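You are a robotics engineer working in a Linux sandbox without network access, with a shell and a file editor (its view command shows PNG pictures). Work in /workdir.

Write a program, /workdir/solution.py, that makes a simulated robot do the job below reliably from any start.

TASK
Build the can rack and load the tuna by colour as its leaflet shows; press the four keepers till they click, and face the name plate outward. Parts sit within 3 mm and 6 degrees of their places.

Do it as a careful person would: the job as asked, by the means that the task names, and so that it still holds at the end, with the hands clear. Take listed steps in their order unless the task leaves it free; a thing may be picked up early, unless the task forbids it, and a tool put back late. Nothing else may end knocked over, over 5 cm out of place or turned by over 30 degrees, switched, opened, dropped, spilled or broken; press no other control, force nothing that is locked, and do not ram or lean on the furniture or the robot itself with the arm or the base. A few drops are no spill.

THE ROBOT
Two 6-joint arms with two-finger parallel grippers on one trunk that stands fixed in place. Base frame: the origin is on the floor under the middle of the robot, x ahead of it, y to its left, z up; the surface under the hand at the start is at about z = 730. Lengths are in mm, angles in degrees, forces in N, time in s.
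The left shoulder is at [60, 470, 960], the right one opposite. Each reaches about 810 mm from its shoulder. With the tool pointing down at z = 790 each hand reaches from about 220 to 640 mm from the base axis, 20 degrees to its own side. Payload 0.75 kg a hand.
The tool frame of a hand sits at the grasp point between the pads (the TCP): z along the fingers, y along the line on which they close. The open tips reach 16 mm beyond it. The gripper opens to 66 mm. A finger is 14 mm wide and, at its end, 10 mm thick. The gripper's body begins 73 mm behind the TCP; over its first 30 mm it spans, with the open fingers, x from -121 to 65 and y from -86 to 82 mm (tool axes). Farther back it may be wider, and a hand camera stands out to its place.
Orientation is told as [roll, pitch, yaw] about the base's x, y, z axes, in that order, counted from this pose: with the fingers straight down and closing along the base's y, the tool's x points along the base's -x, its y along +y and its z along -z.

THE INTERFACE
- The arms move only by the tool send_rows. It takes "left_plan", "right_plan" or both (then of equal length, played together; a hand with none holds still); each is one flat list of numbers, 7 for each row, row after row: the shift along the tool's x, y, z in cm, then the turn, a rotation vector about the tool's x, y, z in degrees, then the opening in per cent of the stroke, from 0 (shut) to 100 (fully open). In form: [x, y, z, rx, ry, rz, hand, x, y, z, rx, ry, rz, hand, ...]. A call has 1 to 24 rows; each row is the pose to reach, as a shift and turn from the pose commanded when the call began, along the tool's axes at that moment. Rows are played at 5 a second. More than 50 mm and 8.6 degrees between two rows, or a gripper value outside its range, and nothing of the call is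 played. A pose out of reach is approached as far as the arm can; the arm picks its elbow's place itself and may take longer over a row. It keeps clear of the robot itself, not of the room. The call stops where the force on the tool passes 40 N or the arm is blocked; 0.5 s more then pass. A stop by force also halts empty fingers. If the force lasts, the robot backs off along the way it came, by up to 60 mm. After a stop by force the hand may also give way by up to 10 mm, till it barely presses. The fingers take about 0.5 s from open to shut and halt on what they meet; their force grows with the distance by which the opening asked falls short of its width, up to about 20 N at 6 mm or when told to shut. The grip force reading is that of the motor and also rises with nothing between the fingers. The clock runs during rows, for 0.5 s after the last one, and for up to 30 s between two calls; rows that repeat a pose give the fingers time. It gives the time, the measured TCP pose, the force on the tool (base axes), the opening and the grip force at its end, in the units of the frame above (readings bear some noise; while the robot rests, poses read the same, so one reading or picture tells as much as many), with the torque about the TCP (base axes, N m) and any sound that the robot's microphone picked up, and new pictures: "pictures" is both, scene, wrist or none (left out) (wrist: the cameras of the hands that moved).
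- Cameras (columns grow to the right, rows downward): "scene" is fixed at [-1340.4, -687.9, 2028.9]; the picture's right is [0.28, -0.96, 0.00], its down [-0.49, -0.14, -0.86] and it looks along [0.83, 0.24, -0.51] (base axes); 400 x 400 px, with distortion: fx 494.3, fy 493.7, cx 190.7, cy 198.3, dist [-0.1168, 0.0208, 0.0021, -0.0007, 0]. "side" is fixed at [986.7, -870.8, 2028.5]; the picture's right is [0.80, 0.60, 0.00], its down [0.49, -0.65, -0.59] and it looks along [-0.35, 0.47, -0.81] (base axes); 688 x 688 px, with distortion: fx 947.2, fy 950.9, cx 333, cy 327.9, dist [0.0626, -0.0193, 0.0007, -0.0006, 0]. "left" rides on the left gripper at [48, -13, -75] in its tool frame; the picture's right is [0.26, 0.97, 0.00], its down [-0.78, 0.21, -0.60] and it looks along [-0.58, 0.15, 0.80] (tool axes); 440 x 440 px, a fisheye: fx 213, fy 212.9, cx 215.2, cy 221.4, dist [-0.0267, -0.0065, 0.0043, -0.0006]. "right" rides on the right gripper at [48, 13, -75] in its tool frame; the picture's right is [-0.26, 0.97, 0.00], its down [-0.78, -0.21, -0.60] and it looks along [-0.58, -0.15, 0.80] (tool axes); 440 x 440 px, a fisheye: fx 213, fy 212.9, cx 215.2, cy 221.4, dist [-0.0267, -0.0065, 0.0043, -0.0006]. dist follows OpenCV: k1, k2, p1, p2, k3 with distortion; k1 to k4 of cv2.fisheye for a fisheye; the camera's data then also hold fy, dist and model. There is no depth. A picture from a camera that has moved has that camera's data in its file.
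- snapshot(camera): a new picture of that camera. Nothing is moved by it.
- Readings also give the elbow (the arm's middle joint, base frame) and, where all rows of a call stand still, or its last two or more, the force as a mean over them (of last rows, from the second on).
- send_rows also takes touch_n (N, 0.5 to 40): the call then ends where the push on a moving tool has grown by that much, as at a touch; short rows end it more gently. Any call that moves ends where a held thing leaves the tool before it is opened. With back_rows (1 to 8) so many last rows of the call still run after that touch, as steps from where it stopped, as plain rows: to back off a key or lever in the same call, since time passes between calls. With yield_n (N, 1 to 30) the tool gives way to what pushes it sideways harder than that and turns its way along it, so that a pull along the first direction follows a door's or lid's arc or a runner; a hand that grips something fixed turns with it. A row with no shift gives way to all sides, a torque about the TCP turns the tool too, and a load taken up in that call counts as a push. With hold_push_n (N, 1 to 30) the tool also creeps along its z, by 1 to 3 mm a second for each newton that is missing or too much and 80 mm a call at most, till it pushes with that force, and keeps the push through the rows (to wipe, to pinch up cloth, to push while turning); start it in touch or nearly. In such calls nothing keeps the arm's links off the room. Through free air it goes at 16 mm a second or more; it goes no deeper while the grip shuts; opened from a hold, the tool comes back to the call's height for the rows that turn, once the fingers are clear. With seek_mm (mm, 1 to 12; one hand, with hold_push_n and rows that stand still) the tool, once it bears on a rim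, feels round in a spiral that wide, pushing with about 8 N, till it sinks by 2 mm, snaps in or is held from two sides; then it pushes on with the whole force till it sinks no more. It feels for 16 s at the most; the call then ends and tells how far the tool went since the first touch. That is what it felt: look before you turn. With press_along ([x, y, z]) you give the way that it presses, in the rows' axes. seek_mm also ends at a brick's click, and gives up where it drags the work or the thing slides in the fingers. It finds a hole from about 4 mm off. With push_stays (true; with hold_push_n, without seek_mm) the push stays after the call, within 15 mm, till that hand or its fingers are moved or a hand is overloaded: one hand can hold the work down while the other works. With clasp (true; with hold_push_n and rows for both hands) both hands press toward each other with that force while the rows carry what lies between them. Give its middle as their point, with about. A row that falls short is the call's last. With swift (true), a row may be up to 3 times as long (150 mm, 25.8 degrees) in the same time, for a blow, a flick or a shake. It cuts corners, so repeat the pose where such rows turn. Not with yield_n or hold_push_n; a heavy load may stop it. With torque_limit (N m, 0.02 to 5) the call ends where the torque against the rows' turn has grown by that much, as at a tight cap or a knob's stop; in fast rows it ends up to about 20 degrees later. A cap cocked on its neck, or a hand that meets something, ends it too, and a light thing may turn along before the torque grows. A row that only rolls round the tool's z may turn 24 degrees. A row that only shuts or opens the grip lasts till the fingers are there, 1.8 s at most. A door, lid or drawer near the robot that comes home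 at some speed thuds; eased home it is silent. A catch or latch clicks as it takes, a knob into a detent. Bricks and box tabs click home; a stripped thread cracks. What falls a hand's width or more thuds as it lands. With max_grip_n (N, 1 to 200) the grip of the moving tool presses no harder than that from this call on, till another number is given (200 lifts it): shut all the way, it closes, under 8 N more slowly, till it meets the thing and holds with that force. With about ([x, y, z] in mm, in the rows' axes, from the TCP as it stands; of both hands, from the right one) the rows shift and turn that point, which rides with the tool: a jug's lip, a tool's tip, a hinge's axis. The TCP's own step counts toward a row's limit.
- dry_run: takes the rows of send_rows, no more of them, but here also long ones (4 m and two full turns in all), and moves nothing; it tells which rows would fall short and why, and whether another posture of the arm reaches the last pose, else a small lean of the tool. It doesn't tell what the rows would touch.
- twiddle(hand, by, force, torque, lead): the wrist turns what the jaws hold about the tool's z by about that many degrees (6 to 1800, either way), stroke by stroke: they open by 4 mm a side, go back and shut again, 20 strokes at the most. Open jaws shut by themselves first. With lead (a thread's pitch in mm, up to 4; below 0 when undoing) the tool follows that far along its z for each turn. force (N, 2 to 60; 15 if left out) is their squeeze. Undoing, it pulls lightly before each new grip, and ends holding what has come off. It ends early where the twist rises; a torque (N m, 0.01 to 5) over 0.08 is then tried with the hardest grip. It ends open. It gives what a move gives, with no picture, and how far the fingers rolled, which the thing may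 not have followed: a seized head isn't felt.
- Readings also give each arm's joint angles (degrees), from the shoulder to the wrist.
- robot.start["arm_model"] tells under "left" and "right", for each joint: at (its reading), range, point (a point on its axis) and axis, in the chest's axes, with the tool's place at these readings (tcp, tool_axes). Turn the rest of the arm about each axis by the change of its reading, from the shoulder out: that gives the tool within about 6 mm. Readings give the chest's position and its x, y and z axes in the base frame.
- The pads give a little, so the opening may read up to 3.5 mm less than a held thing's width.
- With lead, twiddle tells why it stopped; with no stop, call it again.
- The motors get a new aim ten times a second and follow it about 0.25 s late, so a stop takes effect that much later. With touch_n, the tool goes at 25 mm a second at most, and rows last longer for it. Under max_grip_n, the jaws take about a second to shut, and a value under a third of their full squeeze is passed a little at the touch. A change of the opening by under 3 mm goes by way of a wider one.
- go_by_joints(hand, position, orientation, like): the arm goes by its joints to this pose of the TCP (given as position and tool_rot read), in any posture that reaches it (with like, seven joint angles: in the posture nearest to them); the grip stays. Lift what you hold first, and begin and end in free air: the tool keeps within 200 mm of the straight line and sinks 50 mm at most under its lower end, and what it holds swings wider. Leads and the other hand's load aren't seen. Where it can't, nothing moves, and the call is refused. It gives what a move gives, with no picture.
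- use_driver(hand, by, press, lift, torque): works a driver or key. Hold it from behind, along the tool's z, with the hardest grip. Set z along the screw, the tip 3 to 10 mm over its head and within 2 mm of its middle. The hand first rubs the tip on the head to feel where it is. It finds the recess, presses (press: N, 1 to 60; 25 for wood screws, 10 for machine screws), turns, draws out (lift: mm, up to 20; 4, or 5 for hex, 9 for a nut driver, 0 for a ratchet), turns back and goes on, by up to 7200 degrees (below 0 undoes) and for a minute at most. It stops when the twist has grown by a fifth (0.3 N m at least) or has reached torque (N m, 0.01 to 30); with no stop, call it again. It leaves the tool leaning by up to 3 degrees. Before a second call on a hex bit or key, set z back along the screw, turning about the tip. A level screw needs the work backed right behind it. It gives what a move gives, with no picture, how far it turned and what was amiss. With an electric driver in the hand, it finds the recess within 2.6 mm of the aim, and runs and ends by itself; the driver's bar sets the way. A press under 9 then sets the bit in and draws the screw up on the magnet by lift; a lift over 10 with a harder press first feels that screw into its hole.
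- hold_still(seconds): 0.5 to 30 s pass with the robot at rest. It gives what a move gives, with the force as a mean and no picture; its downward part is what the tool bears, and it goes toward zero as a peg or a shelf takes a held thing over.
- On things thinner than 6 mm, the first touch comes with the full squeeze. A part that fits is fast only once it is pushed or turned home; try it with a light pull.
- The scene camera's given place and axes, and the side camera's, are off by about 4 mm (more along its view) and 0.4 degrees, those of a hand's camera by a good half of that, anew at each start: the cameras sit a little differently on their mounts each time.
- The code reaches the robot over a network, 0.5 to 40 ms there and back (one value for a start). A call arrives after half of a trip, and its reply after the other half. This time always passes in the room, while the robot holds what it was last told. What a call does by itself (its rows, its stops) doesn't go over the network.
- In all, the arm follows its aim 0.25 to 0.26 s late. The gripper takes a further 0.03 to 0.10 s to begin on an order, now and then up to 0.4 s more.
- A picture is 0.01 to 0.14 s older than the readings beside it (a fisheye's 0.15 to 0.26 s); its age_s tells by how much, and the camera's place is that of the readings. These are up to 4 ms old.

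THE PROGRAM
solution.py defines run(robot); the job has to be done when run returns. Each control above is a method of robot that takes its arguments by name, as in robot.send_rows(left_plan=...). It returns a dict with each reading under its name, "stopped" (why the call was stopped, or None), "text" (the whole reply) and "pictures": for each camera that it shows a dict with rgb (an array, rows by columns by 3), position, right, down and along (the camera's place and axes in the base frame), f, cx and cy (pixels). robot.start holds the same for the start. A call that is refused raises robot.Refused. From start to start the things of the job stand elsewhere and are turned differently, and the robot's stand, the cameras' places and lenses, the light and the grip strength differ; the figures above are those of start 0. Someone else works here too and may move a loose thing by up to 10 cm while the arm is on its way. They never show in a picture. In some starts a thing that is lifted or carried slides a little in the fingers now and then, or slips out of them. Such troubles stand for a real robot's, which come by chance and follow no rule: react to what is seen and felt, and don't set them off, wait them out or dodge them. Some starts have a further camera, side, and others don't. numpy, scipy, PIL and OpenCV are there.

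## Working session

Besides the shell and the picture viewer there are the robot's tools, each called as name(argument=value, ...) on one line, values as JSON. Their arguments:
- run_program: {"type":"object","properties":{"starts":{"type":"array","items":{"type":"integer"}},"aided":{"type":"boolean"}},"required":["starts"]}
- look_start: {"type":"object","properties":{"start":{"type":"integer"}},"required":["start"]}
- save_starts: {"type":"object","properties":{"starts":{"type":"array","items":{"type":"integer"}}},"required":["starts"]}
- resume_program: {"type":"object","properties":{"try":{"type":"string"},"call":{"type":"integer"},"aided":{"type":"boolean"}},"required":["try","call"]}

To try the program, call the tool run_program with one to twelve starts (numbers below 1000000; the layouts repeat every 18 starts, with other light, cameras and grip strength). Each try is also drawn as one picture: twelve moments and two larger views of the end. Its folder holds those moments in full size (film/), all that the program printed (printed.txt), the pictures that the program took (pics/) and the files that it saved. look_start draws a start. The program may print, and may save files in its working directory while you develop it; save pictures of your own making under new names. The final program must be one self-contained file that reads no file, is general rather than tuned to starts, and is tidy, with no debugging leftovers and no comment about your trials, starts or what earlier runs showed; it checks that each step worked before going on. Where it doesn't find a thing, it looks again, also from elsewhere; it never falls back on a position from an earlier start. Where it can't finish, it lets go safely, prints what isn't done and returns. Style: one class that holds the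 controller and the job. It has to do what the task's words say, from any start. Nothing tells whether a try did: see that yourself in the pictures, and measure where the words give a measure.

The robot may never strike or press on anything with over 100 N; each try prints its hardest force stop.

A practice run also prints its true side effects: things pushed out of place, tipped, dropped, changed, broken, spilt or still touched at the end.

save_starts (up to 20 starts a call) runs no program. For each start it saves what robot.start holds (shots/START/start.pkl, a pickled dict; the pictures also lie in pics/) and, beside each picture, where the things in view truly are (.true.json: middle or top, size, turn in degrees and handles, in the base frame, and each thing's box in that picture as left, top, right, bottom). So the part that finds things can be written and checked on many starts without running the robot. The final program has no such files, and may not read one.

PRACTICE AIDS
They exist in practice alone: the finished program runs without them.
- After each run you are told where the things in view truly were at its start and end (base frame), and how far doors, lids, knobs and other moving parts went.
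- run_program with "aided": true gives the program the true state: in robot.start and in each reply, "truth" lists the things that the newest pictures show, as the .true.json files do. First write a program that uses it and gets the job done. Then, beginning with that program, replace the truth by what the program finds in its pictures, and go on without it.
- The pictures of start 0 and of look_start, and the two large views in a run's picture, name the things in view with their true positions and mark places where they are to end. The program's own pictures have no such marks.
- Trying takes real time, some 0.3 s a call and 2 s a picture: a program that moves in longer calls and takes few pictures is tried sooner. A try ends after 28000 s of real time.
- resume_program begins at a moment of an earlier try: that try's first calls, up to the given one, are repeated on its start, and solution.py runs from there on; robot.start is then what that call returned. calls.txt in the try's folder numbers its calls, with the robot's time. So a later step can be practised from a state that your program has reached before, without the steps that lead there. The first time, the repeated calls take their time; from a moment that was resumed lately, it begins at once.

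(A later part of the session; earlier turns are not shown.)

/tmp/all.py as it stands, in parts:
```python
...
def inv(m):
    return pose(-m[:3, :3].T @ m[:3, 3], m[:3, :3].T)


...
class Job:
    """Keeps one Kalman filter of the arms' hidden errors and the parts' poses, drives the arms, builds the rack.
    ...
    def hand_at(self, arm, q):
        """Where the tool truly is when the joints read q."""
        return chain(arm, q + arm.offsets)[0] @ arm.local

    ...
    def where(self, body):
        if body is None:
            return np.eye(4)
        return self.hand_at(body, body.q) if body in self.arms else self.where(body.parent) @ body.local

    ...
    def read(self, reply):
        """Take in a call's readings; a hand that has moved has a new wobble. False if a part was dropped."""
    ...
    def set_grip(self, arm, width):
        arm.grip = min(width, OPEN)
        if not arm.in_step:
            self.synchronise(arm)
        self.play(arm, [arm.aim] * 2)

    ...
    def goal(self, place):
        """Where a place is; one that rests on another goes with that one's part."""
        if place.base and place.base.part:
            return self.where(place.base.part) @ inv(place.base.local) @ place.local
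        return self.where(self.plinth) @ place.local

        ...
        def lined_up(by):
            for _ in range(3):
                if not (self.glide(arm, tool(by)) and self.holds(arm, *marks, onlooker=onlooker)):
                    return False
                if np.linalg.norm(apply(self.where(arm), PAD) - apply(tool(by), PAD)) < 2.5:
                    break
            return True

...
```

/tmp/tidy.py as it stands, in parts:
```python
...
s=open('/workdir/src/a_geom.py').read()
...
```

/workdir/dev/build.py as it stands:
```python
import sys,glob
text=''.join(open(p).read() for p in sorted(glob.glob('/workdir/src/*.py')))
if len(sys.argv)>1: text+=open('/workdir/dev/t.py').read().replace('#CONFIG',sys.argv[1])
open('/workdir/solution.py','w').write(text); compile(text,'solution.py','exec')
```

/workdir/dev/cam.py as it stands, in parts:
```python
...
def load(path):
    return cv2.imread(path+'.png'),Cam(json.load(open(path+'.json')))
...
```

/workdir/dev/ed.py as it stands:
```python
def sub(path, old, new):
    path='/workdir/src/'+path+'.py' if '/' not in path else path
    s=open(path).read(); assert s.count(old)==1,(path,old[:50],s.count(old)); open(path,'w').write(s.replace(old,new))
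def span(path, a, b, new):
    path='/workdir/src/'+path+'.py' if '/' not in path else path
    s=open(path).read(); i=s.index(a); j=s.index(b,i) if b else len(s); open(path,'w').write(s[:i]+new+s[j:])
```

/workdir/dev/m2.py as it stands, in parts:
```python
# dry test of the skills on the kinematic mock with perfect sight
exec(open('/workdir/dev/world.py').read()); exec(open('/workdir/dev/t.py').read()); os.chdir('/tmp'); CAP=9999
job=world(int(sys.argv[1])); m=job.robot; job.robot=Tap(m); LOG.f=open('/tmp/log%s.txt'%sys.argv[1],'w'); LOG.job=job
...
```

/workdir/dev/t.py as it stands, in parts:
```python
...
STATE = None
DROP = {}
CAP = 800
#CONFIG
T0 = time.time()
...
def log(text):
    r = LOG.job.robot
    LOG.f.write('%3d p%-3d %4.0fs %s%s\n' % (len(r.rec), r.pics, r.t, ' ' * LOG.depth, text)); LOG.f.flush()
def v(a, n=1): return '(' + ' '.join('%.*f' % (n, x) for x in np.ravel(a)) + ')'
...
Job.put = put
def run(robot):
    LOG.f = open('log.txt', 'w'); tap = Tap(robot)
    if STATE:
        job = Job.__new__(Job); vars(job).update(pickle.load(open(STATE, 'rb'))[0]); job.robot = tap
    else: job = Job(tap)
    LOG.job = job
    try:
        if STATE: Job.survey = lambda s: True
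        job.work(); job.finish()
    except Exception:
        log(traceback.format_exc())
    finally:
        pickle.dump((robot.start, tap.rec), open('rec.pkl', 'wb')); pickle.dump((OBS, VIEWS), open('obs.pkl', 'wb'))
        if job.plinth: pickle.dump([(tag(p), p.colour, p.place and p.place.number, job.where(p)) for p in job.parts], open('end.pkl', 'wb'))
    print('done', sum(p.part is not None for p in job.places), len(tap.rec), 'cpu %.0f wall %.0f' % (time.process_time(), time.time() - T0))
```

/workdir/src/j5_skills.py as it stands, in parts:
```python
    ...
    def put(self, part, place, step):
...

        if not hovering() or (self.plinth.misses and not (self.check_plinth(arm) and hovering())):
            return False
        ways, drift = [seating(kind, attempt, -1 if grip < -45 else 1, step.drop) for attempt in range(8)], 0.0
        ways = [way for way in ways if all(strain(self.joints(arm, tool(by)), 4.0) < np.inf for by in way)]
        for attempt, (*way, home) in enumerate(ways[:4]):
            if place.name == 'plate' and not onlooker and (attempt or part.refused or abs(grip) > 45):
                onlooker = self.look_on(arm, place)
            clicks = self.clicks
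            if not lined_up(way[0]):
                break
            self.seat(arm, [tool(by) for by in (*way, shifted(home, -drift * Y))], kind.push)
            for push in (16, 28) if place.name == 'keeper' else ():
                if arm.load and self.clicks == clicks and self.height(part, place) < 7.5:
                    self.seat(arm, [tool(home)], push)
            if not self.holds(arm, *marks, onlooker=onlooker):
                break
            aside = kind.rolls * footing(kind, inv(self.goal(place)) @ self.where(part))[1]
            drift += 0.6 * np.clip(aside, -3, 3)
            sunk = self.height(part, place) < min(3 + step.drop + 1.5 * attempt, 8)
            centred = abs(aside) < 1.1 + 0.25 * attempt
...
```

run_program(starts=[1818,1822,1829,1830,1832,1834,1835,1857], aided=true)

```text
start 1818: the program ran to its end; ended at 1087 s after 547 calls; force stops 0; side effects: none; picture: runs/025_start1818/film.png
truly, at the start (base frame, mm): bamboo plinth middle [586.0, -105.0, 752.0], turned -90.0 degrees; stepped side middle [614.0, 177.0, 789.0], turned -180.0 degrees; stepped side middle [666.0, 177.0, 789.0], turned -180.0 degrees; collared rod middle [408.0, 177.0, 759.0], turned -90.0 degrees; collared rod middle [448.0, 177.0, 759.0], turned -90.0 degrees; collared rod middle [488.0, 177.0, 759.0], turned -90.0 degrees; collared rod middle [528.0, 177.0, 759.0], turned -90.0 degrees; small tuna can middle [424.0, -418.0, 778.0], turned -180.0 degrees; small tuna can middle [534.0, -356.0, 778.0], turned -180.0 degrees; small tuna can middle [424.0, -294.0, 778.0], turned -180.0 degrees; small tuna can middle [424.0, -480.0, 778.0], turned -180.0 degrees; small tuna can middle [534.0, -418.0, 778.0], turned -180.0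 degrees; small tuna can middle [424.0, -356.0, 778.0], turned -180.0 degrees; small tuna can middle [534.0, -294.0, 778.0], turned -180.0 degrees; small tuna can middle [534.0, -480.0, 778.0], turned -180.0 degrees; name plate middle [425.0, -105.0, 764.0], turned -90.0 degrees
truly, at the end (base frame, mm): bamboo plinth middle [585.0, -105.0, 752.0], turned -89.0 degrees; stepped side middle [590.0, -218.0, 794.0], turned -89.0 degrees; stepped side middle [588.0, 7.0, 793.0], turned -89.0 degrees; collared rod middle [652.0, -103.0, 830.0], turned 91.0 degrees; collared rod middle [603.0, -104.0, 830.0], turned -89.0 degrees; collared rod middle [574.0, -105.0, 785.0], turned -89.0 degrees; collared rod middle [525.0, -106.0, 785.0], turned -89.0 degrees; small tuna can middle [549.0, -30.0, 813.0], turned 0.0 degrees; small tuna can middle [550.0, -80.0, 813.0], turned 0.0 degrees; small tuna can middle [550.0, -181.0, 813.0], turned -179.0 degrees; small tuna can middle [550.0, -129.0, 813.0], turned 0.0 degrees; small tuna can middle [628.0, -79.0, 858.0], turned 0.0 degrees; small tuna can middle [627.0, -29.0, 858.0], turned 1.0 degrees; small tuna can middle [629.0, -179.0, 858.0], turned 0.0 degrees; small tuna can middle [628.0, -129.0, 858.0], turned 0.0 degrees; name plate middle [501.0, -106.0, 768.0], turned -90.0 degrees
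The rack is built and loaded.
done 19 547 cpu 289 wall 2336

start 1822: the program ran to its end; ended at 1066 s after 547 calls; force stops 0; side effects: none; picture: runs/025_start1822/film.png
truly, at the start (base frame, mm): bamboo plinth middle [586.0, -55.0, 752.0], turned -90.0 degrees; stepped side middle [614.0, 227.0, 789.0], turned 180.0 degrees; stepped side middle [666.0, 227.0, 789.0], turned 180.0 degrees; collared rod middle [408.0, 227.0, 759.0], turned -90.0 degrees; collared rod middle [448.0, 227.0, 759.0], turned -90.0 degrees; collared rod middle [488.0, 227.0, 759.0], turned -90.0 degrees; collared rod middle [528.0, 227.0, 759.0], turned -90.0 degrees; small tuna can middle [424.0, -368.0, 778.0], turned 180.0 degrees; small tuna can middle [534.0, -306.0, 778.0], turned 180.0 degrees; small tuna can middle [424.0, -244.0, 778.0], turned 180.0 degrees; small tuna can middle [424.0, -430.0, 778.0], turned 180.0 degrees; small tuna can middle [534.0, -368.0, 778.0], turned 180.0 degrees; small tuna can middle [424.0, -306.0, 778.0], turned 180.0 degrees; small tuna can middle [534.0, -244.0, 778.0], turned 180.0 degrees; small tuna can middle [534.0, -430.0, 778.0], turned 180.0 degrees; name plate middle [425.0, -55.0, 764.0], turned -90.0 degrees
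truly, at the end (base frame, mm): bamboo plinth middle [586.0, -55.0, 752.0], turned -90.0 degrees; stepped side middle [591.0, -167.0, 793.0], turned -90.0 degrees; stepped side middle [591.0, 57.0, 793.0], turned -90.0 degrees; collared rod middle [654.0, -55.0, 830.0], turned -90.0 degrees; collared rod middle [527.0, -55.0, 785.0], turned -90.0 degrees; collared rod middle [605.0, -55.0, 830.0], turned -90.0 degrees; collared rod middle [576.0, -56.0, 785.0], turned -90.0 degrees; small tuna can middle [552.0, 19.0, 813.0], turned 0.0 degrees; small tuna can middle [552.0, -31.0, 813.0], turned 0.0 degrees; small tuna can middle [552.0, -80.0, 813.0], turned 0.0 degrees; small tuna can middle [552.0, -129.0, 813.0], turned 0.0 degrees; small tuna can middle [630.0, 20.0, 858.0], turned -180.0 degrees; small tuna can middle [630.0, -29.0, 858.0], turned 0.0 degrees; small tuna can middle [630.0, -130.0, 858.0], turned 0.0 degrees; small tuna can middle [630.0, -79.0, 858.0], turned 0.0 degrees; name plate middle [503.0, -55.0, 768.0], turned -90.0 degrees
The rack is built and loaded.
done 19 547 cpu 269 wall 2303

start 1829: the program ran to its end; ended at 1016 s after 499 calls; force stops 0; side effects: none; picture: runs/025_start1829/film.png
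truly, at the start (base frame, mm): bamboo plinth middle [482.0, 9.0, 752.0], turned -90.0 degrees; stepped side middle [512.0, 291.0, 789.0], turned 180.0 degrees; stepped side middle [564.0, 291.0, 789.0], turned 180.0 degrees; collared rod middle [306.0, 293.0, 759.0], turned -90.0 degrees; collared rod middle [346.0, 292.0, 759.0], turned -90.0 degrees; collared rod middle [386.0, 292.0, 759.0], turned -90.0 degrees; collared rod middle [426.0, 292.0, 759.0], turned -90.0 degrees; small tuna can middle [318.0, -303.0, 778.0], turned 180.0 degrees; small tuna can middle [428.0, -241.0, 778.0], turned 180.0 degrees; small tuna can middle [318.0, -179.0, 778.0], turned 180.0 degrees; small tuna can middle [317.0, -365.0, 778.0], turned 180.0 degrees; small tuna can middle [428.0, -303.0, 778.0], turned 180.0 degrees; small tuna can middle [318.0, -241.0, 778.0], turned 180.0 degrees; small tuna can middle [428.0, -179.0, 778.0], turned 180.0 degrees; small tuna can middle [427.0, -365.0, 778.0], turned 180.0 degrees; name plate middle [321.0, 10.0, 764.0], turned -90.0 degrees
truly, at the end (base frame, mm): bamboo plinth middle [482.0, 9.0, 752.0], turned -90.0 degrees; stepped side middle [486.0, -103.0, 793.0], turned -90.0 degrees; stepped side middle [487.0, 121.0, 793.0], turned -90.0 degrees; collared rod middle [423.0, 9.0, 785.0], turned -90.0 degrees; collared rod middle [550.0, 9.0, 830.0], turned -90.0 degrees; collared rod middle [472.0, 9.0, 785.0], turned 90.0 degrees; collared rod middle [501.0, 9.0, 830.0], turned 90.0 degrees; small tuna can middle [448.0, 86.0, 813.0], turned 0.0 degrees; small tuna can middle [448.0, 35.0, 813.0], turned 0.0 degrees; small tuna can middle [447.0, -15.0, 813.0], turned 0.0 degrees; small tuna can middle [447.0,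 -65.0, 813.0], turned 180.0 degrees; small tuna can middle [526.0, 34.0, 858.0], turned 0.0 degrees; small tuna can middle [526.0, 84.0, 858.0], turned 180.0 degrees; small tuna can middle [525.0, -65.0, 858.0], turned 0.0 degrees; small tuna can middle [525.0, -15.0, 858.0], turned 0.0 degrees; name plate middle [398.0, 9.0, 768.0], turned -90.0 degrees
The rack is built and loaded.
done 19 499 cpu 307 wall 2179

start 1830: the program ran to its end; ended at 1060 s after 550 calls; force stops 0; side effects: none; picture: runs/025_start1830/film.png
truly, at the start (base frame, mm): bamboo plinth middle [578.0, -58.0, 752.0], turned -90.0 degrees; stepped side middle [607.0, 224.0, 789.0], turned 180.0 degrees; stepped side middle [659.0, 223.0, 789.0], turned 180.0 degrees; collared rod middle [401.0, 224.0, 759.0], turned -90.0 degrees; collared rod middle [441.0, 224.0, 759.0], turned -90.0 degrees; collared rod middle [481.0, 224.0, 759.0], turned -90.0 degrees; collared rod middle [521.0, 224.0, 759.0], turned -90.0 degrees; small tuna can middle [415.0, -371.0, 778.0], turned 180.0 degrees; small tuna can middle [525.0, -309.0, 778.0], turned 180.0 degrees; small tuna can middle [415.0, -247.0, 778.0], turned 180.0 degrees; small tuna can middle [415.0, -433.0, 778.0], turned 180.0 degrees; small tuna can middle [525.0, -371.0, 778.0], turned 180.0 degrees; small tuna can middle [415.0, -309.0, 778.0], turned 180.0 degrees; small tuna can middle [525.0, -247.0, 778.0], turned 180.0 degrees; small tuna can middle [525.0, -433.0, 778.0], turned 180.0 degrees; name plate middle [417.0, -58.0, 764.0], turned -90.0 degrees
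truly, at the end (base frame, mm): bamboo plinth middle [578.0, -58.0, 752.0], turned -90.0 degrees; stepped side middle [582.0, -171.0, 793.0], turned -90.0 degrees; stepped side middle [583.0, 54.0, 793.0], turned -90.0 degrees; collared rod middle [646.0, -58.0, 830.0], turned -90.0 degrees; collared rod middle [597.0, -58.0, 830.0], turned -90.0 degrees; collared rod middle [568.0, -58.0, 785.0], turned -90.0 degrees; collared rod middle [519.0, -58.0, 785.0], turned -90.0 degrees; small tuna can middle [544.0, 16.0, 813.0], turned 0.0 degrees; small tuna can middle [544.0, -33.0, 813.0], turned 0.0 degrees; small tuna can middle [543.0, -132.0, 813.0], turned 0.0 degrees; small tuna can middle [543.0, -83.0, 813.0], turned 0.0 degrees; small tuna can middle [622.0, 18.0, 858.0], turned 180.0 degrees; small tuna can middle [622.0, -33.0, 858.0], turned 0.0 degrees; small tuna can middle [621.0, -134.0, 858.0], turned 0.0 degrees; small tuna can middle [622.0, -83.0, 858.0], turned 0.0 degrees; name plate middle [493.0, -59.0, 768.0], turned -90.0 degrees
The rack is built and loaded.
done 19 550 cpu 268 wall 2244

start 1832: the program ran to its end; ended at 1219 s after 572 calls; force stops 0; side effects: none; picture: runs/025_start1832/film.png
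truly, at the start (base frame, mm): bamboo plinth middle [484.0, 51.0, 752.0], turned -90.0 degrees; stepped side middle [511.0, 333.0, 789.0], turned -180.0 degrees; stepped side middle [563.0, 334.0, 789.0], turned -180.0 degrees; collared rod middle [305.0, 333.0, 759.0], turned -90.0 degrees; collared rod middle [345.0, 333.0, 759.0], turned -90.0 degrees; collared rod middle [385.0, 333.0, 759.0], turned -90.0 degrees; collared rod middle [425.0, 333.0, 759.0], turned -90.0 degrees; small tuna can middle [322.0, -262.0, 778.0], turned -180.0 degrees; small tuna can middle [432.0, -200.0, 778.0], turned -180.0 degrees; small tuna can middle [322.0, -138.0, 778.0], turned -180.0 degrees; small tuna can middle [323.0, -324.0, 778.0], turned -180.0 degrees; small tuna can middle [432.0, -262.0, 778.0], turned -180.0 degrees; small tuna can middle [322.0, -200.0, 778.0], turned -180.0 degrees; small tuna can middle [432.0, -138.0, 778.0], turned -180.0 degrees; small tuna can middle [433.0, -324.0, 778.0], turned -180.0 degrees; name plate middle [323.0, 51.0, 764.0], turned -90.0 degrees
truly, at the end (base frame, mm): bamboo plinth middle [484.0, 51.0, 752.0], turned -90.0 degrees; stepped side middle [489.0, -61.0, 793.0], turned -90.0 degrees; stepped side middle [488.0, 164.0, 793.0], turned -90.0 degrees; collared rod middle [425.0, 51.0, 785.0], turned -90.0 degrees; collared rod middle [474.0, 51.0, 785.0], turned 90.0 degrees; collared rod middle [552.0, 52.0, 830.0], turned -90.0 degrees; collared rod middle [503.0, 51.0, 830.0], turned -90.0 degrees; small tuna can middle [449.0, 127.0, 813.0], turned 0.0 degrees; small tuna can middle [449.0, 76.0, 813.0], turned 0.0 degrees; small tuna can middle [449.0, 28.0, 813.0], turned 0.0 degrees; small tuna can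 middle [449.0, -24.0, 813.0], turned 0.0 degrees; small tuna can middle [527.0, 78.0, 858.0], turned 0.0 degrees; small tuna can middle [527.0, 126.0, 858.0], turned -180.0 degrees; small tuna can middle [527.0, 28.0, 858.0], turned 0.0 degrees; small tuna can middle [528.0, -22.0, 858.0], turned 0.0 degrees; name plate middle [400.0, 51.0, 768.0], turned -90.0 degrees
The rack is built and loaded.
done 19 572 cpu 376 wall 2561

start 1834: the program ran to its end; ended at 1096 s after 586 calls; force stops 0; side effects: none; picture: runs/025_start1834/film.png
truly, at the start (base frame, mm): bamboo plinth middle [579.0, -45.0, 752.0], turned -91.0 degrees; stepped side middle [613.0, 236.0, 789.0], turned 179.0 degrees; stepped side middle [665.0, 235.0, 789.0], turned 179.0 degrees; collared rod middle [407.0, 241.0, 759.0], turned -91.0 degrees; collared rod middle [447.0, 240.0, 759.0], turned -91.0 degrees; collared rod middle [487.0, 239.0, 759.0], turned -91.0 degrees; collared rod middle [527.0, 238.0, 759.0], turned -91.0 degrees; small tuna can middle [410.0, -355.0, 778.0], turned 179.0 degrees; small tuna can middle [521.0, -295.0, 778.0], turned 179.0 degrees; small tuna can middle [413.0, -231.0, 778.0], turned 179.0 degrees; small tuna can middle [409.0, -417.0, 778.0], turned 179.0 degrees; small tuna can middle [520.0, -357.0, 778.0], turned 179.0 degrees; small tuna can middle [411.0, -293.0, 778.0], turned 179.0 degrees; small tuna can middle [523.0, -233.0, 778.0], turned 179.0 degrees; small tuna can middle [519.0, -419.0, 778.0], turned 179.0 degrees; name plate middle [418.0, -42.0, 764.0], turned -91.0 degrees
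truly, at the end (base frame, mm): bamboo plinth middle [579.0, -45.0, 752.0], turned -91.0 degrees; stepped side middle [581.0, -157.0, 793.0], turned -91.0 degrees; stepped side middle [585.0, 67.0, 793.0], turned -91.0 degrees; collared rod middle [646.0, -47.0, 830.0], turned -91.0 degrees; collared rod middle [568.0, -45.0, 785.0], turned -91.0 degrees; collared rod middle [597.0, -45.0, 830.0], turned -91.0 degrees; collared rod middle [519.0, -45.0, 785.0], turned -91.0 degrees; small tuna can middle [545.0, 30.0, 813.0], turned -1.0 degrees; small tuna can middle [544.0, -19.0, 813.0], turned -1.0 degrees; small tuna can middle [543.0, -69.0, 813.0], turned -1.0 degrees; small tuna can middle [543.0, -121.0, 813.0], turned -1.0 degrees; small tuna can middle [622.0, -20.0, 858.0], turned -1.0 degrees; small tuna can middle [623.0, 29.0, 858.0], turned 179.0 degrees; small tuna can middle [621.0, -121.0, 858.0], turned -1.0 degrees; small tuna can middle [621.0, -71.0, 858.0], turned -1.0 degrees; name plate middle [495.0, -44.0, 768.0], turned -91.0 degrees
The rack is built and loaded.
done 19 586 cpu 274 wall 2327

start 1835: the program ran to its end; ended at 1066 s after 512 calls; force stops 0; side effects: none; picture: runs/025_start1835/film.png
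truly, at the start (base frame, mm): bamboo plinth middle [536.0, -105.0, 752.0], turned -90.0 degrees; stepped side middle [564.0, 177.0, 789.0], turned 180.0 degrees; stepped side middle [616.0, 177.0, 789.0], turned 180.0 degrees; collared rod middle [358.0, 177.0, 759.0], turned -90.0 degrees; collared rod middle [398.0, 177.0, 759.0], turned -90.0 degrees; collared rod middle [438.0, 177.0, 759.0], turned -90.0 degrees; collared rod middle [478.0, 177.0, 759.0], turned -90.0 degrees; small tuna can middle [374.0, -418.0, 778.0], turned 180.0 degrees; small tuna can middle [484.0, -356.0, 778.0], turned 180.0 degrees; small tuna can middle [374.0, -294.0, 778.0], turned 180.0 degrees; small tuna can middle [374.0, -480.0, 778.0], turned 180.0 degrees; small tuna can middle [484.0, -418.0, 778.0], turned 180.0 degrees; small tuna can middle [374.0, -356.0, 778.0], turned 180.0 degrees; small tuna can middle [484.0, -294.0, 778.0], turned 180.0 degrees; small tuna can middle [484.0, -480.0, 778.0], turned 180.0 degrees; name plate middle [375.0, -105.0, 764.0], turned -90.0 degrees
truly, at the end (base frame, mm): bamboo plinth middle [536.0, -105.0, 752.0], turned -90.0 degrees; stepped side middle [541.0, -217.0, 793.0], turned -90.0 degrees; stepped side middle [540.0, 7.0, 793.0], turned -90.0 degrees; collared rod middle [604.0, -106.0, 830.0], turned -90.0 degrees; collared rod middle [477.0, -106.0, 785.0], turned -90.0 degrees; collared rod middle [526.0, -105.0, 785.0], turned -90.0 degrees; collared rod middle [555.0, -106.0, 830.0], turned -90.0 degrees; small tuna can middle [501.0, -30.0, 813.0], turned 0.0 degrees; small tuna can middle [501.0, -81.0, 813.0], turned 0.0 degrees; small tuna can middle [502.0, -181.0, 813.0], turned 0.0 degrees; small tuna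 can middle [501.0, -131.0, 813.0], turned -180.0 degrees; small tuna can middle [580.0, -81.0, 858.0], turned 0.0 degrees; small tuna can middle [579.0, -32.0, 858.0], turned 0.0 degrees; small tuna can middle [579.0, -181.0, 858.0], turned 0.0 degrees; small tuna can middle [580.0, -131.0, 858.0], turned 0.0 degrees; name plate middle [452.0, -106.0, 768.0], turned -90.0 degrees
The rack is built and loaded.
done 19 512 cpu 337 wall 2268

start 1857: the program ran to its end; ended at 1348 s after 631 calls; force stops 0; side effects: none; picture: runs/025_start1857/film.png
truly, at the start (base frame, mm): bamboo plinth middle [500.0, 7.0, 752.0], turned 95.0 degrees; stepped side middle [510.0, 301.0, 789.0], turned 180.0 degrees; stepped side middle [562.0, 301.0, 789.0], turned 180.0 degrees; collared rod middle [304.0, 303.0, 759.0], turned -90.0 degrees; collared rod middle [344.0, 302.0, 759.0], turned -90.0 degrees; collared rod middle [384.0, 302.0, 759.0], turned -90.0 degrees; collared rod middle [424.0, 302.0, 759.0], turned -90.0 degrees; small tuna can middle [315.0, -292.0, 778.0], turned 180.0 degrees; small tuna can middle [426.0, -231.0, 778.0], turned 180.0 degrees; small tuna can middle [316.0, -168.0, 778.0], turned 180.0 degrees; small tuna can middle [315.0, -354.0, 778.0], turned 180.0 degrees; small tuna can middle [425.0, -293.0, 778.0], turned 180.0 degrees; small tuna can middle [316.0, -230.0, 778.0], turned 180.0 degrees; small tuna can middle [426.0, -169.0, 778.0], turned 180.0 degrees; small tuna can middle [425.0, -355.0, 778.0], turned 180.0 degrees; name plate middle [319.0, 21.0, 764.0], turned -90.0 degrees
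truly, at the end (base frame, mm): bamboo plinth middle [500.0, 6.0, 752.0], turned 95.0 degrees; stepped side middle [485.0, 118.0, 793.0], turned 95.0 degrees; stepped side middle [506.0, -106.0, 793.0], turned 95.0 degrees; collared rod middle [559.0, 11.0, 785.0], turned -85.0 degrees; collared rod middle [432.0, -1.0, 830.0], turned -85.0 degrees; collared rod middle [510.0, 8.0, 785.0], turned -85.0 degrees; collared rod middle [481.0, 4.0, 830.0], turned 95.0 degrees; small tuna can middle [541.0, -65.0, 813.0], turned 5.0 degrees; small tuna can middle [537.0, -16.0, 813.0], turned 5.0 degrees; small tuna can middle [532.0, 36.0, 813.0], turned -175.0 degrees; small tuna can middle [528.0, 84.0, 813.0], turned 5.0 degrees; small tuna can middle [464.0, -76.0, 858.0], turned 5.0 degrees; small tuna can middle [459.0, -23.0, 858.0], turned 5.0 degrees; small tuna can middle [450.0, 77.0, 858.0], turned 5.0 degrees; small tuna can middle [454.0, 27.0, 858.0], turned 5.0 degrees; name plate middle [583.0, 15.0, 768.0], turned 95.0 degrees
The rack is built and loaded.
done 19 631 cpu 430 wall 2727
```

```bash
cd /workdir && for d in runs/025_*; do cp -r $d/pics $d/p; echo == $d $(grep -c "heard: snap" $d/log.txt); grep -E "!!|REJECT|lose|set_down|NOT IN|press|Traceback|-> False" $d/log.txt | grep -v "heard: snap" | grep -v "check" | cut -c1-150 | head -9; done
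```

```text
== runs/025_start1818 5
125 p46   328s   travel R (473 -52 940) -> False 
125 p46   328s   grab rod24 R[(0 25 0)](0.0 0.0 -1.0) c2.8 play16 -> False width 22.2
303 p116  692s   !! send_rows None ['heard: pop']
312 p120  703s  press #6keeper
321 p121  725s  press #7keeper
== runs/025_start1822 4
== runs/025_start1829 4
128 p52   343s   glide L (501 -22 848) -> False 
== runs/025_start1830 4
== runs/025_start1832 4
== runs/025_start1834 4
297 p112  624s   !! send_rows None ["left hand out of reach, approached as far as the arm can: row 1 (row 1: the arm can't take that pose from this po
== runs/025_start1835 4
149 p54   372s   !! send_rows stopped in row 7 (left hand): the held thing left the tool; the commanded pose is now the measured one []
149 p54   372s   lose L -> None 
149 p54   372s   travel L (473 -76 821) -> False 
393 p150  868s  judge R can16 -> None REJECTED
== runs/025_start1857 4
```

```bash
cd /workdir && f(){ awk -v a=$2 -v b=$3 '$1>=a && $1<=b' runs/025_start$1/log.txt | sed -e 's/share //' -e 's/tilt .*//' | cut -c1-${4:-175}; echo; }; f 1818 119 131; f 1829 119 138; f 1834 283 303 260; f 1818 292 330
```

```text
119 p44   316s   check L rod24 -> True 0.68 errP (-0.4 -0.8 -0.3) 
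120 p44   317s   grab rod24 L[(0 25 0)](0.0 0.0 -1.0) c3.4 play22.0 -> True width 8.8
122 p45   319s   check L rod24 -> True 0.71 held (-0.0 -0.1 -0.1 0.0 0.0 -0.1) errP (-0.1 -0.7 0.7) 
122 p45   319s  plan [rod24] #3rod -> [L[(-0 25 0)](-0.0 0.0 -1.0) c0.0 play, R[(0 25 0)](0.0 0.0 -1.0) c2.8 play16, R[(0 25 0)](0.0 0.0 -1.0) c1.8 play22.0] 
122 p45   319s  hand_over rod24 R[(0 25 0)](0.0 0.0 -1.0) c2.8 play16
125 p46   328s   check L rod24 -> True 0.67 held (0.0 0.0 -0.1 0.0 -0.0 -0.0) errP (0.9 0.7 0.4) 
125 p46   328s   travel R (473 -52 940) -> False 
125 p46   328s   grab rod24 R[(0 25 0)](0.0 0.0 -1.0) c2.8 play16 -> False width 22.2
125 p46   328s  plan [rod24] #3rod -> [L[(0 26 0)](0.0 0.0 -1.0) c0.0 play, R[(0 25 0)](0.0 0.0 -1.0) c2.5 play16, R[(0 25 0)](0.0 0.0 -1.0) c1.9 play22.0] 
125 p46   328s  hand_over rod24 R[(0 25 0)](0.0 0.0 -1.0) c2.5 play16
127 p47   331s   check L rod24 -> True 0.67 held (0.1 0.1 -0.1 -0.0 -0.0 -0.0) errP (0.8 0.1 0.3) 
130 p48   340s   check R rod24 -> True 0.71 held (0.1 0.2 -0.1 -0.2 0.0 -0.1) errP (0.9 -0.5 0.5) 

120 p48   330s   check L rod19 -> True 0.66 held (0.8 -0.3 -6.4 -4.6 0.3 -0.6) vs place (-1.8 -2.4 19.0)(-0.7 -0.0 -0.6) errP (-2.7 -0.4 3.9) 
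122 p49   331s   check L rod19 -> True 0.60 held (0.9 -0.4 -6.4 -4.9 0.3 -0.5) vs place (-0.7 -2.8 18.3)(-0.6 -0.0 -0.7) errP (-2.7 -0.9 4.2) 
123 p49   336s   seat L [2] -> True left (-2.2 -2.0 5.2)F(-10 9 7) push 0
124 p50   336s   check L rod19 -> True 0.70 held (-0.7 0.6 -3.1 -6.9 -1.0 0.1) vs place (-0.5 -0.6 1.2)(-1.3 -0.0 -1.7) errP (-1.4 0.4 1.2) 
126 p51   338s   check L rod19 -> True 0.65 held (-0.9 0.6 -3.6 -7.5 -0.8 0.5) vs place (-0.4 -0.4 14.1)(-0.3 -0.0 -0.9) errP (-1.3 0.6 1.1) 
127 p51   343s   seat L [2] -> True left (-2.0 -2.5 1.8)F(2 -6 7) push 0
128 p52   343s   check L rod19 -> True 0.83 held (-1.0 1.0 -3.9 -10.2 -1.0 1.0) vs place (-1.1 -1.6 1.1)(-1.6 -0.0 -2.5) errP (-2.0 0.4 1.1) 
128 p52   343s   glide L (501 -22 848) -> False 
129 p52   344s  plan [rod19] #3rod -> [L[(-1 25 -4)](0.0 -0.2 -1.0) c0.0 play, L[(-1 25 -4)](0.0 -0.2 -1.0) c4.0 play22.0] 
129 p52   344s  put rod19 #3rod L[(-1 25 -4)](0.0 -0.2 -1.0) c4.0 play22.0
132 p53   354s   check L rod19 -> True 0.81 held (-1.0 1.0 -4.1 -10.3 -1.6 0.9) vs place (0.4 1.7 30.5)(0.2 0.0 0.1) errP (-0.5 0.6 2.5) 
134 p54   355s   check L rod19 -> True 0.79 held (-1.0 1.0 -4.2 -10.5 -1.8 0.8) vs place (1.4 1.6 15.6)(0.3 0.0 0.4) errP (-0.6 0.5 2.6) 
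135 p54   359s   seat L [2] -> True left (0.5 -0.0 4.0)F(-6 6 4) push 0
136 p55   359s   check L rod19 -> True 0.75 held (-1.0 -0.2 -4.2 -11.7 -1.8 0.6) vs place (0.5 1.3 3.3)(1.1 0.0 0.1) errP (0.5 1.2 3.2) 
138 p56   361s   check L rod19 -> True 0.75 held (-0.9 -0.2 -4.3 -11.8 -1.9 0.6) vs place (-0.2 0.5 16.0)(0.2 0.0 0.1) errP (-0.2 1.4 3.0) 

287 p108  608s   check L keeper25 -> True 0.92 held (-0.0 -0.1 -0.0 -0.4 0.1 -0.4)
287 p108  608s  plan [keeper25] #8keeper -> [L[(-1 -0 5)](-0.5 -0.0 -0.9) c0.0 play, L[(-1 -0 5)](-0.5 -0.0 -0.9) c-0.8 play22.0] 
287 p108  608s  put keeper25 #8keeper L[(-1 -0 5)](-0.5 -0.0 -0.9) c-0.8 play22.0
289 p109  613s   check L keeper25 -> True 0.84 held (0.0 -0.1 0.0 -0.4 -0.1 -0.4) vs place (-0.7 -0.3 32.7)(0.4 -0.4 -0.7)
291 p110  615s   check L keeper25 -> True 0.82 held (0.1 -0.1 0.1 -0.3 -0.1 -0.4) vs place (1.1 -1.8 20.2)(-0.5 -0.6 -0.1)
293 p111  616s   check L keeper25 -> True 0.72 held (0.1 -0.1 0.1 -0.3 -0.1 -0.4) vs place (-0.9 -0.2 16.0)(-0.1 0.1 -0.2)
294 p111  621s   !! send_rows None ['heard: snap']
294 p111  621s   seat L [2] -> True left (0.6 0.9 0.3)F(-2 3 5) push 3
295 p112  621s   check L keeper25 -> True 0.82 held (0.0 -0.1 0.1 -0.3 -0.0 -0.4) vs place (1.0 0.4 0.4)(-0.3 -0.4 0.2)
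297 p112  624s   !! send_rows None ["left hand out of reach, approached as far as the arm can: row 1 (row 1: the arm can't take that pose from this posture; short by 0.0 mm and 3.0 degrees)"]
300 p113  626s  check L keeper25 -> True 0.82 vs place (0.2 0.8 -0.8)(-0.1 -0.6 0.3)
300 p113  626s  judge L keeper25 -> None OK
300 p113  626s fill #9keeper
300 p113  626s  plan [keeper14] #9keeper -> [R[(0 0 3)](0.0 0.0 -1.0) c1.8 play22.0, R[(0 0 3)](0.0 0.0 -1.0) c0.8 play22.0] 
300 p113  626s  inspect keeper14
302 p114  631s   forget keeper14 -> None 
302 p114  631s   discover view keeper -> [keeper28] (435 -506 739)0.94
302 p114  631s  plan [keeper28] #9keeper -> [R[(0 0 8)](0.0 0.0 -1.0) c1.6 play22.0, R[(0 0 8)](0.0 0.0 -1.0) c1.4 play22.0] 
302 p114  631s  pick R[(0 0 8)](0.0 0.0 -1.0) c1.6 play22.0

292 p112  669s   check R keeper30 -> True 0.96 held (-1.0 0.0 -0.6 -0.1 0.8 -0.5)
292 p112  669s  plan [keeper30] #8keeper -> [R[(-1 0 3)](-0.7 0.0 -0.7) c0.0 play, R[(-1 0 3)](-0.7 0.0 -0.7) c2.2 play22.0] 
292 p112  669s  put keeper30 #8keeper R[(-1 0 3)](-0.7 0.0 -0.7) c2.2 play22.0
296 p113  682s   check R keeper30 -> True 0.85 held (1.9 -0.0 3.8 0.8 4.2 0.0) vs place (0.6 3.9 26.8)(0.7 3.4 -0.1)
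298 p114  684s   check R keeper30 -> True 0.75 held (1.9 0.0 4.0 0.9 3.7 0.2) vs place (-1.6 0.8 16.8)(0.3 -0.2 0.2) MISSside22
299 p114  689s   seat R [2] -> True left (0.9 3.1 8.1)F(-2 3 10) push 3
300 p115  689s   check R keeper30 -> True 0.79 held (1.8 0.1 4.1 1.1 3.2 0.3) vs place (0.8 2.6 8.3)(0.7 -1.6 -0.2) MISSside22 MISSrod23 MISSrod24
301 p115  690s   !! send_rows None ['heard: snap']
302 p116  690s   check R keeper30 -> True 0.81 held (1.8 0.1 4.3 1.4 3.0 0.4) vs place (-0.9 0.4 8.5)(-0.0 0.3 -0.2) MISSside22 MISSrod23 MISSrod24 MISSrod19
303 p116  692s   !! send_rows None ['heard: pop']
304 p117  692s   check R keeper30 -> True 0.85 held (1.9 0.1 4.3 1.5 2.9 0.4) vs place (1.3 0.2 19.3)(0.3 -0.3 -0.2) MISSside22 MISSrod24
306 p118  693s   check R keeper30 -> True 0.78 held (1.9 0.1 4.4 1.6 2.6 0.4) vs place (0.1 -0.1 15.4)(0.1 -0.2 -0.1) MISSside22
307 p118  697s   !! send_rows None ['heard: snap']
307 p118  697s   seat R [2] -> True left (-0.1 1.8 0.7)F(-1 -1 5) push 3
308 p119  697s   check R keeper30 -> True 0.85 held (1.8 0.0 4.6 1.8 2.4 0.4) vs place (-0.3 1.3 0.2)(0.5 -0.6 -0.1) MISSside22
312 p120  703s  check R keeper30 -> True 0.86 vs place (0.3 0.7 0.6)(0.1 -0.6 -0.3)
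312 p120  703s  judge R keeper30 -> None OK
312 p120  703s  press #6keeper
316 p121  716s   check L side22 -> None 0.78 vs place (39.0 0.0 -42.0)(0.0 0.0 0.0) errP (1.1 -0.9 -0.7) 
320 p121  723s   seat L [1] -> True left (0.9 -2.4 8.4)F(5 -3 29) push 18
321 p121  725s  press #7keeper
323 p122  729s   check R side21 -> True 0.76 errP (-0.1 0.4 -0.0) 
325 p122  734s   seat R [1] -> True left (0.1 1.1 2.4)F(2 2 26) push 18
326 p122  736s fill #9keeper
326 p122  736s  plan [keeper27, keeper28] #9keeper -> [R[(0 0 3)](0.0 0.0 -1.0) c1.4 play22.0, R[(0 0 3)](0.0 0.0 -1.0) c0.9 play22.0] 
326 p122  736s  inspect keeper28
329 p123  746s   forget keeper28 -> None 
```

```bash
cd /workdir && for f in runs/01[3-8]*/log.txt runs/02[345]*/log.txt; do awk -v f=$(basename $(dirname $f)) '/ fill #/{p=$NF} /TEST DROP/{t="TEST"} / lose /{print f, p, $1, t; t=""}' $f; done | tr '\n' ';'; echo; grep -n "^class\|^Record\|^import\|^from" solution.py | head -20; sed -n 1,22p src/a_geom.py
```

```text
014_start112 #5rod 168 ;015_start130 #2rod 96 ;015_start138 #9keeper 351 ;016_start146 #4rod 124 ;016_start159 #0side 45 ;017_start165 #2rod 101 ;017_start183 #5rod 183 ;017_start183 #5rod 203 ;018_start1803 #10plate 392 ;023_start1805 #2rod 108 ;024_start1809 #2rod 84 ;024_start1811 #3rod 208 ;024_start1813 #3rod 106 ;025_start1835 #5rod 149 ;
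8:import contextlib
9:import functools
10:import heapq
11:import itertools
12:import math
13:from types import SimpleNamespace as Record
15:import cv2
16:import numpy as np
17:from scipy.spatial import ConvexHull
18:from scipy.spatial.distance import cdist
19:from scipy.spatial.transform import Rotation
1014:class Job:
2060:import pickle, time, traceback, os
2067:class Tap:
"""Builds the can rack with two arms and loads it with tuna, in the order of its leaflet.

The parts are found and tracked by fitting their edges in the pictures of the hands' cameras. For each place a search
picks the arm, the grasp and any passes from hand to hand. Every grip and every seating is checked by sight, by the
fingers' opening or by the keeper's click; a part that has slipped or been moved is looked for again.
"""

import contextlib
import functools
import heapq
import itertools
import math
from types import SimpleNamespace as Record

import cv2
import numpy as np
from scipy.spatial import ConvexHull
from scipy.spatial.distance import cdist
from scipy.spatial.transform import Rotation

X, Y, Z = np.eye(3)
DOWN = np.diag([-1.0, 1.0, -1.0])
```

```bash
cd /workdir && cat > /tmp/e.py <<'E'
exec(open('/workdir/dev/ed.py').read())
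sub('j5_skills',"""            clicks = self.clicks
            if not lined_up(way[0]):
                break
""","""            if not lined_up(way[0]):
                break
            clicks = self.clicks
""")
sub('/workdir/dev/t.py',"DROP = {}\n","DROP = {}\nSLIPS = None\n")
sub('/workdir/dev/t.py',"def run(robot):\n","""_drive = Job.drive
def drive(s, arm, path, pushes=None):
    place = getattr(s, 'current', None)
    if SLIPS and arm.load and pushes is None and place is not None and SLIPS.get(place.number) is not None:
        for k, q in enumerate(path):
            at = s.hand_at(arm, q) @ arm.load.local
            if arm.load.home is not None and np.linalg.norm(at[:3, 3] - (s.where(s.mat) @ arm.load.home)[:3, 3]) > 20:
                SLIPS[place.number] -= 1
                if SLIPS[place.number] <= 0 or np.linalg.norm(at[:3, 3] - s.goal(place)[:3, 3]) < 36:
                    SLIPS[place.number] = None; _drive(s, arm, path[:k + 1]); log('TEST SLIP at %s rel plinth' % v((inv(s.where(s.plinth)) @ at)[:3, 3], 0))
                    if arm.load: s.set_grip(arm, arm.load.width + 10); s.set_grip(arm, 0)
                    return False
    return _drive(s, arm, path, pushes)
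Job.drive = drive
def run(robot):
    if SLIPS:
        rng = np.random.default_rng(int(abs(robot.start['left_position'][0] * 977 + robot.start['right_position'][1] * 131)))
        for k in list(SLIPS): SLIPS[k] = int(rng.integers(1, 22)) if rng.random() < SLIPS[k] else None
""")
E
python /tmp/e.py; for r in 023_start1805:108 024_start1809:84 024_start1811:208 024_start1813:106 025_start1835:149; do awk -v n=${r#*:} '$1>=n-5 && $1<=n+14' runs/${r%:*}/log.txt | grep -E "check|lose|discover|put|hand_over|grab" | sed -e 's/share //' -e 's/err.*//' | cut -c1-120 | head -7; echo; done
```

```text
103 p38   341s   check L rod25 -> True 0.65 
104 p38   343s   grab rod25 L[(0 25 0)](0.0 -0.3 -0.9) c4.5 play6.0 -> True width 8.8
106 p39   344s   check L rod25 -> True 0.70 held (0.0 0.4 -0.3 -0.4 0.0 0.1) 
106 p39   344s  put rod25 #2rod L[(0 25 -0)](0.0 -0.3 -0.9) c1.1 play22.0
108 p39   352s   lose L -> None 
111 p40   356s   discover view rod -> [rod26] (541 217 751)0.62
113 p41   386s   check L rod26 -> True 0.70 

 79 p28   287s   check R rod23 -> True 0.69 
 83 p28   292s   grab rod23 R[(0 25 0)](0.0 -0.6 -0.8) c4.9 play6.0 -> True width 8.8
 84 p28   293s   lose R -> None 
 91 p30   316s   discover view rod -> [rod25] (351 176 759)0.74
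 94 p31   338s   check R rod25 -> True 0.74 
 98 p32   342s   check R rod25 -> True 0.73 

204 p86   873s   check L rod23 -> True 0.64 
206 p87   875s   check L rod23 -> True 0.69 
207 p87   877s   grab rod23 L[(0 25 0)](0.0 0.0 -1.0) c3.4 play22.0 -> True width 8.8
208 p87   878s   lose L -> None 
210 p88   882s   discover view rod -> [rod34] (347 295 759)0.57
212 p89   898s   check L rod34 -> True 0.73 
214 p90   899s   check L rod34 -> True 0.62 

101 p35   329s   check L rod19 -> True 0.78 
102 p35   330s   grab rod19 L[(0 25 0)](0.0 -0.6 -0.8) c4.5 play6.0 -> True width 8.5
104 p36   332s   check L rod19 -> True 0.84 held (-0.1 0.1 -0.5 -0.1 0.0 0.1) 
104 p36   332s  put rod19 #3rod L[(-0 24 -0)](0.0 -0.6 -0.8) c0.5 play22.0
106 p36   340s   lose L -> None 
109 p37   345s   discover view rod -> [rod25] (483 185 760)0.68
111 p38   359s   check L rod25 -> True 0.71 

145 p53   366s   check L rod27 -> True 0.72 
146 p53   367s   grab rod27 L[(0 25 0)](0.0 -0.3 -0.9) c4.3 play6.0 -> True width 8.9
148 p54   369s   check L rod27 -> True 0.77 held (0.0 0.0 -0.2 0.5 0.0 0.1) 
148 p54   369s  put rod27 #5rod L[(0 25 -1)](0.0 -0.3 -0.9) c0.7 play22.0
149 p54   372s   lose L -> None 
152 p55   376s   discover view rod -> [rod28] (400 176 759)0.76
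154 p56   386s   check L rod28 -> True 0.80 
```

```bash
cd /workdir && python dev/build.py "CAP=420; ONLY=(0,1,2,3,4,5); SLIPS={0:.25,1:.25,2:.6,3:.6,4:.6,5:.6}" && cp -r src old/src026
```

```text
(no output)
```

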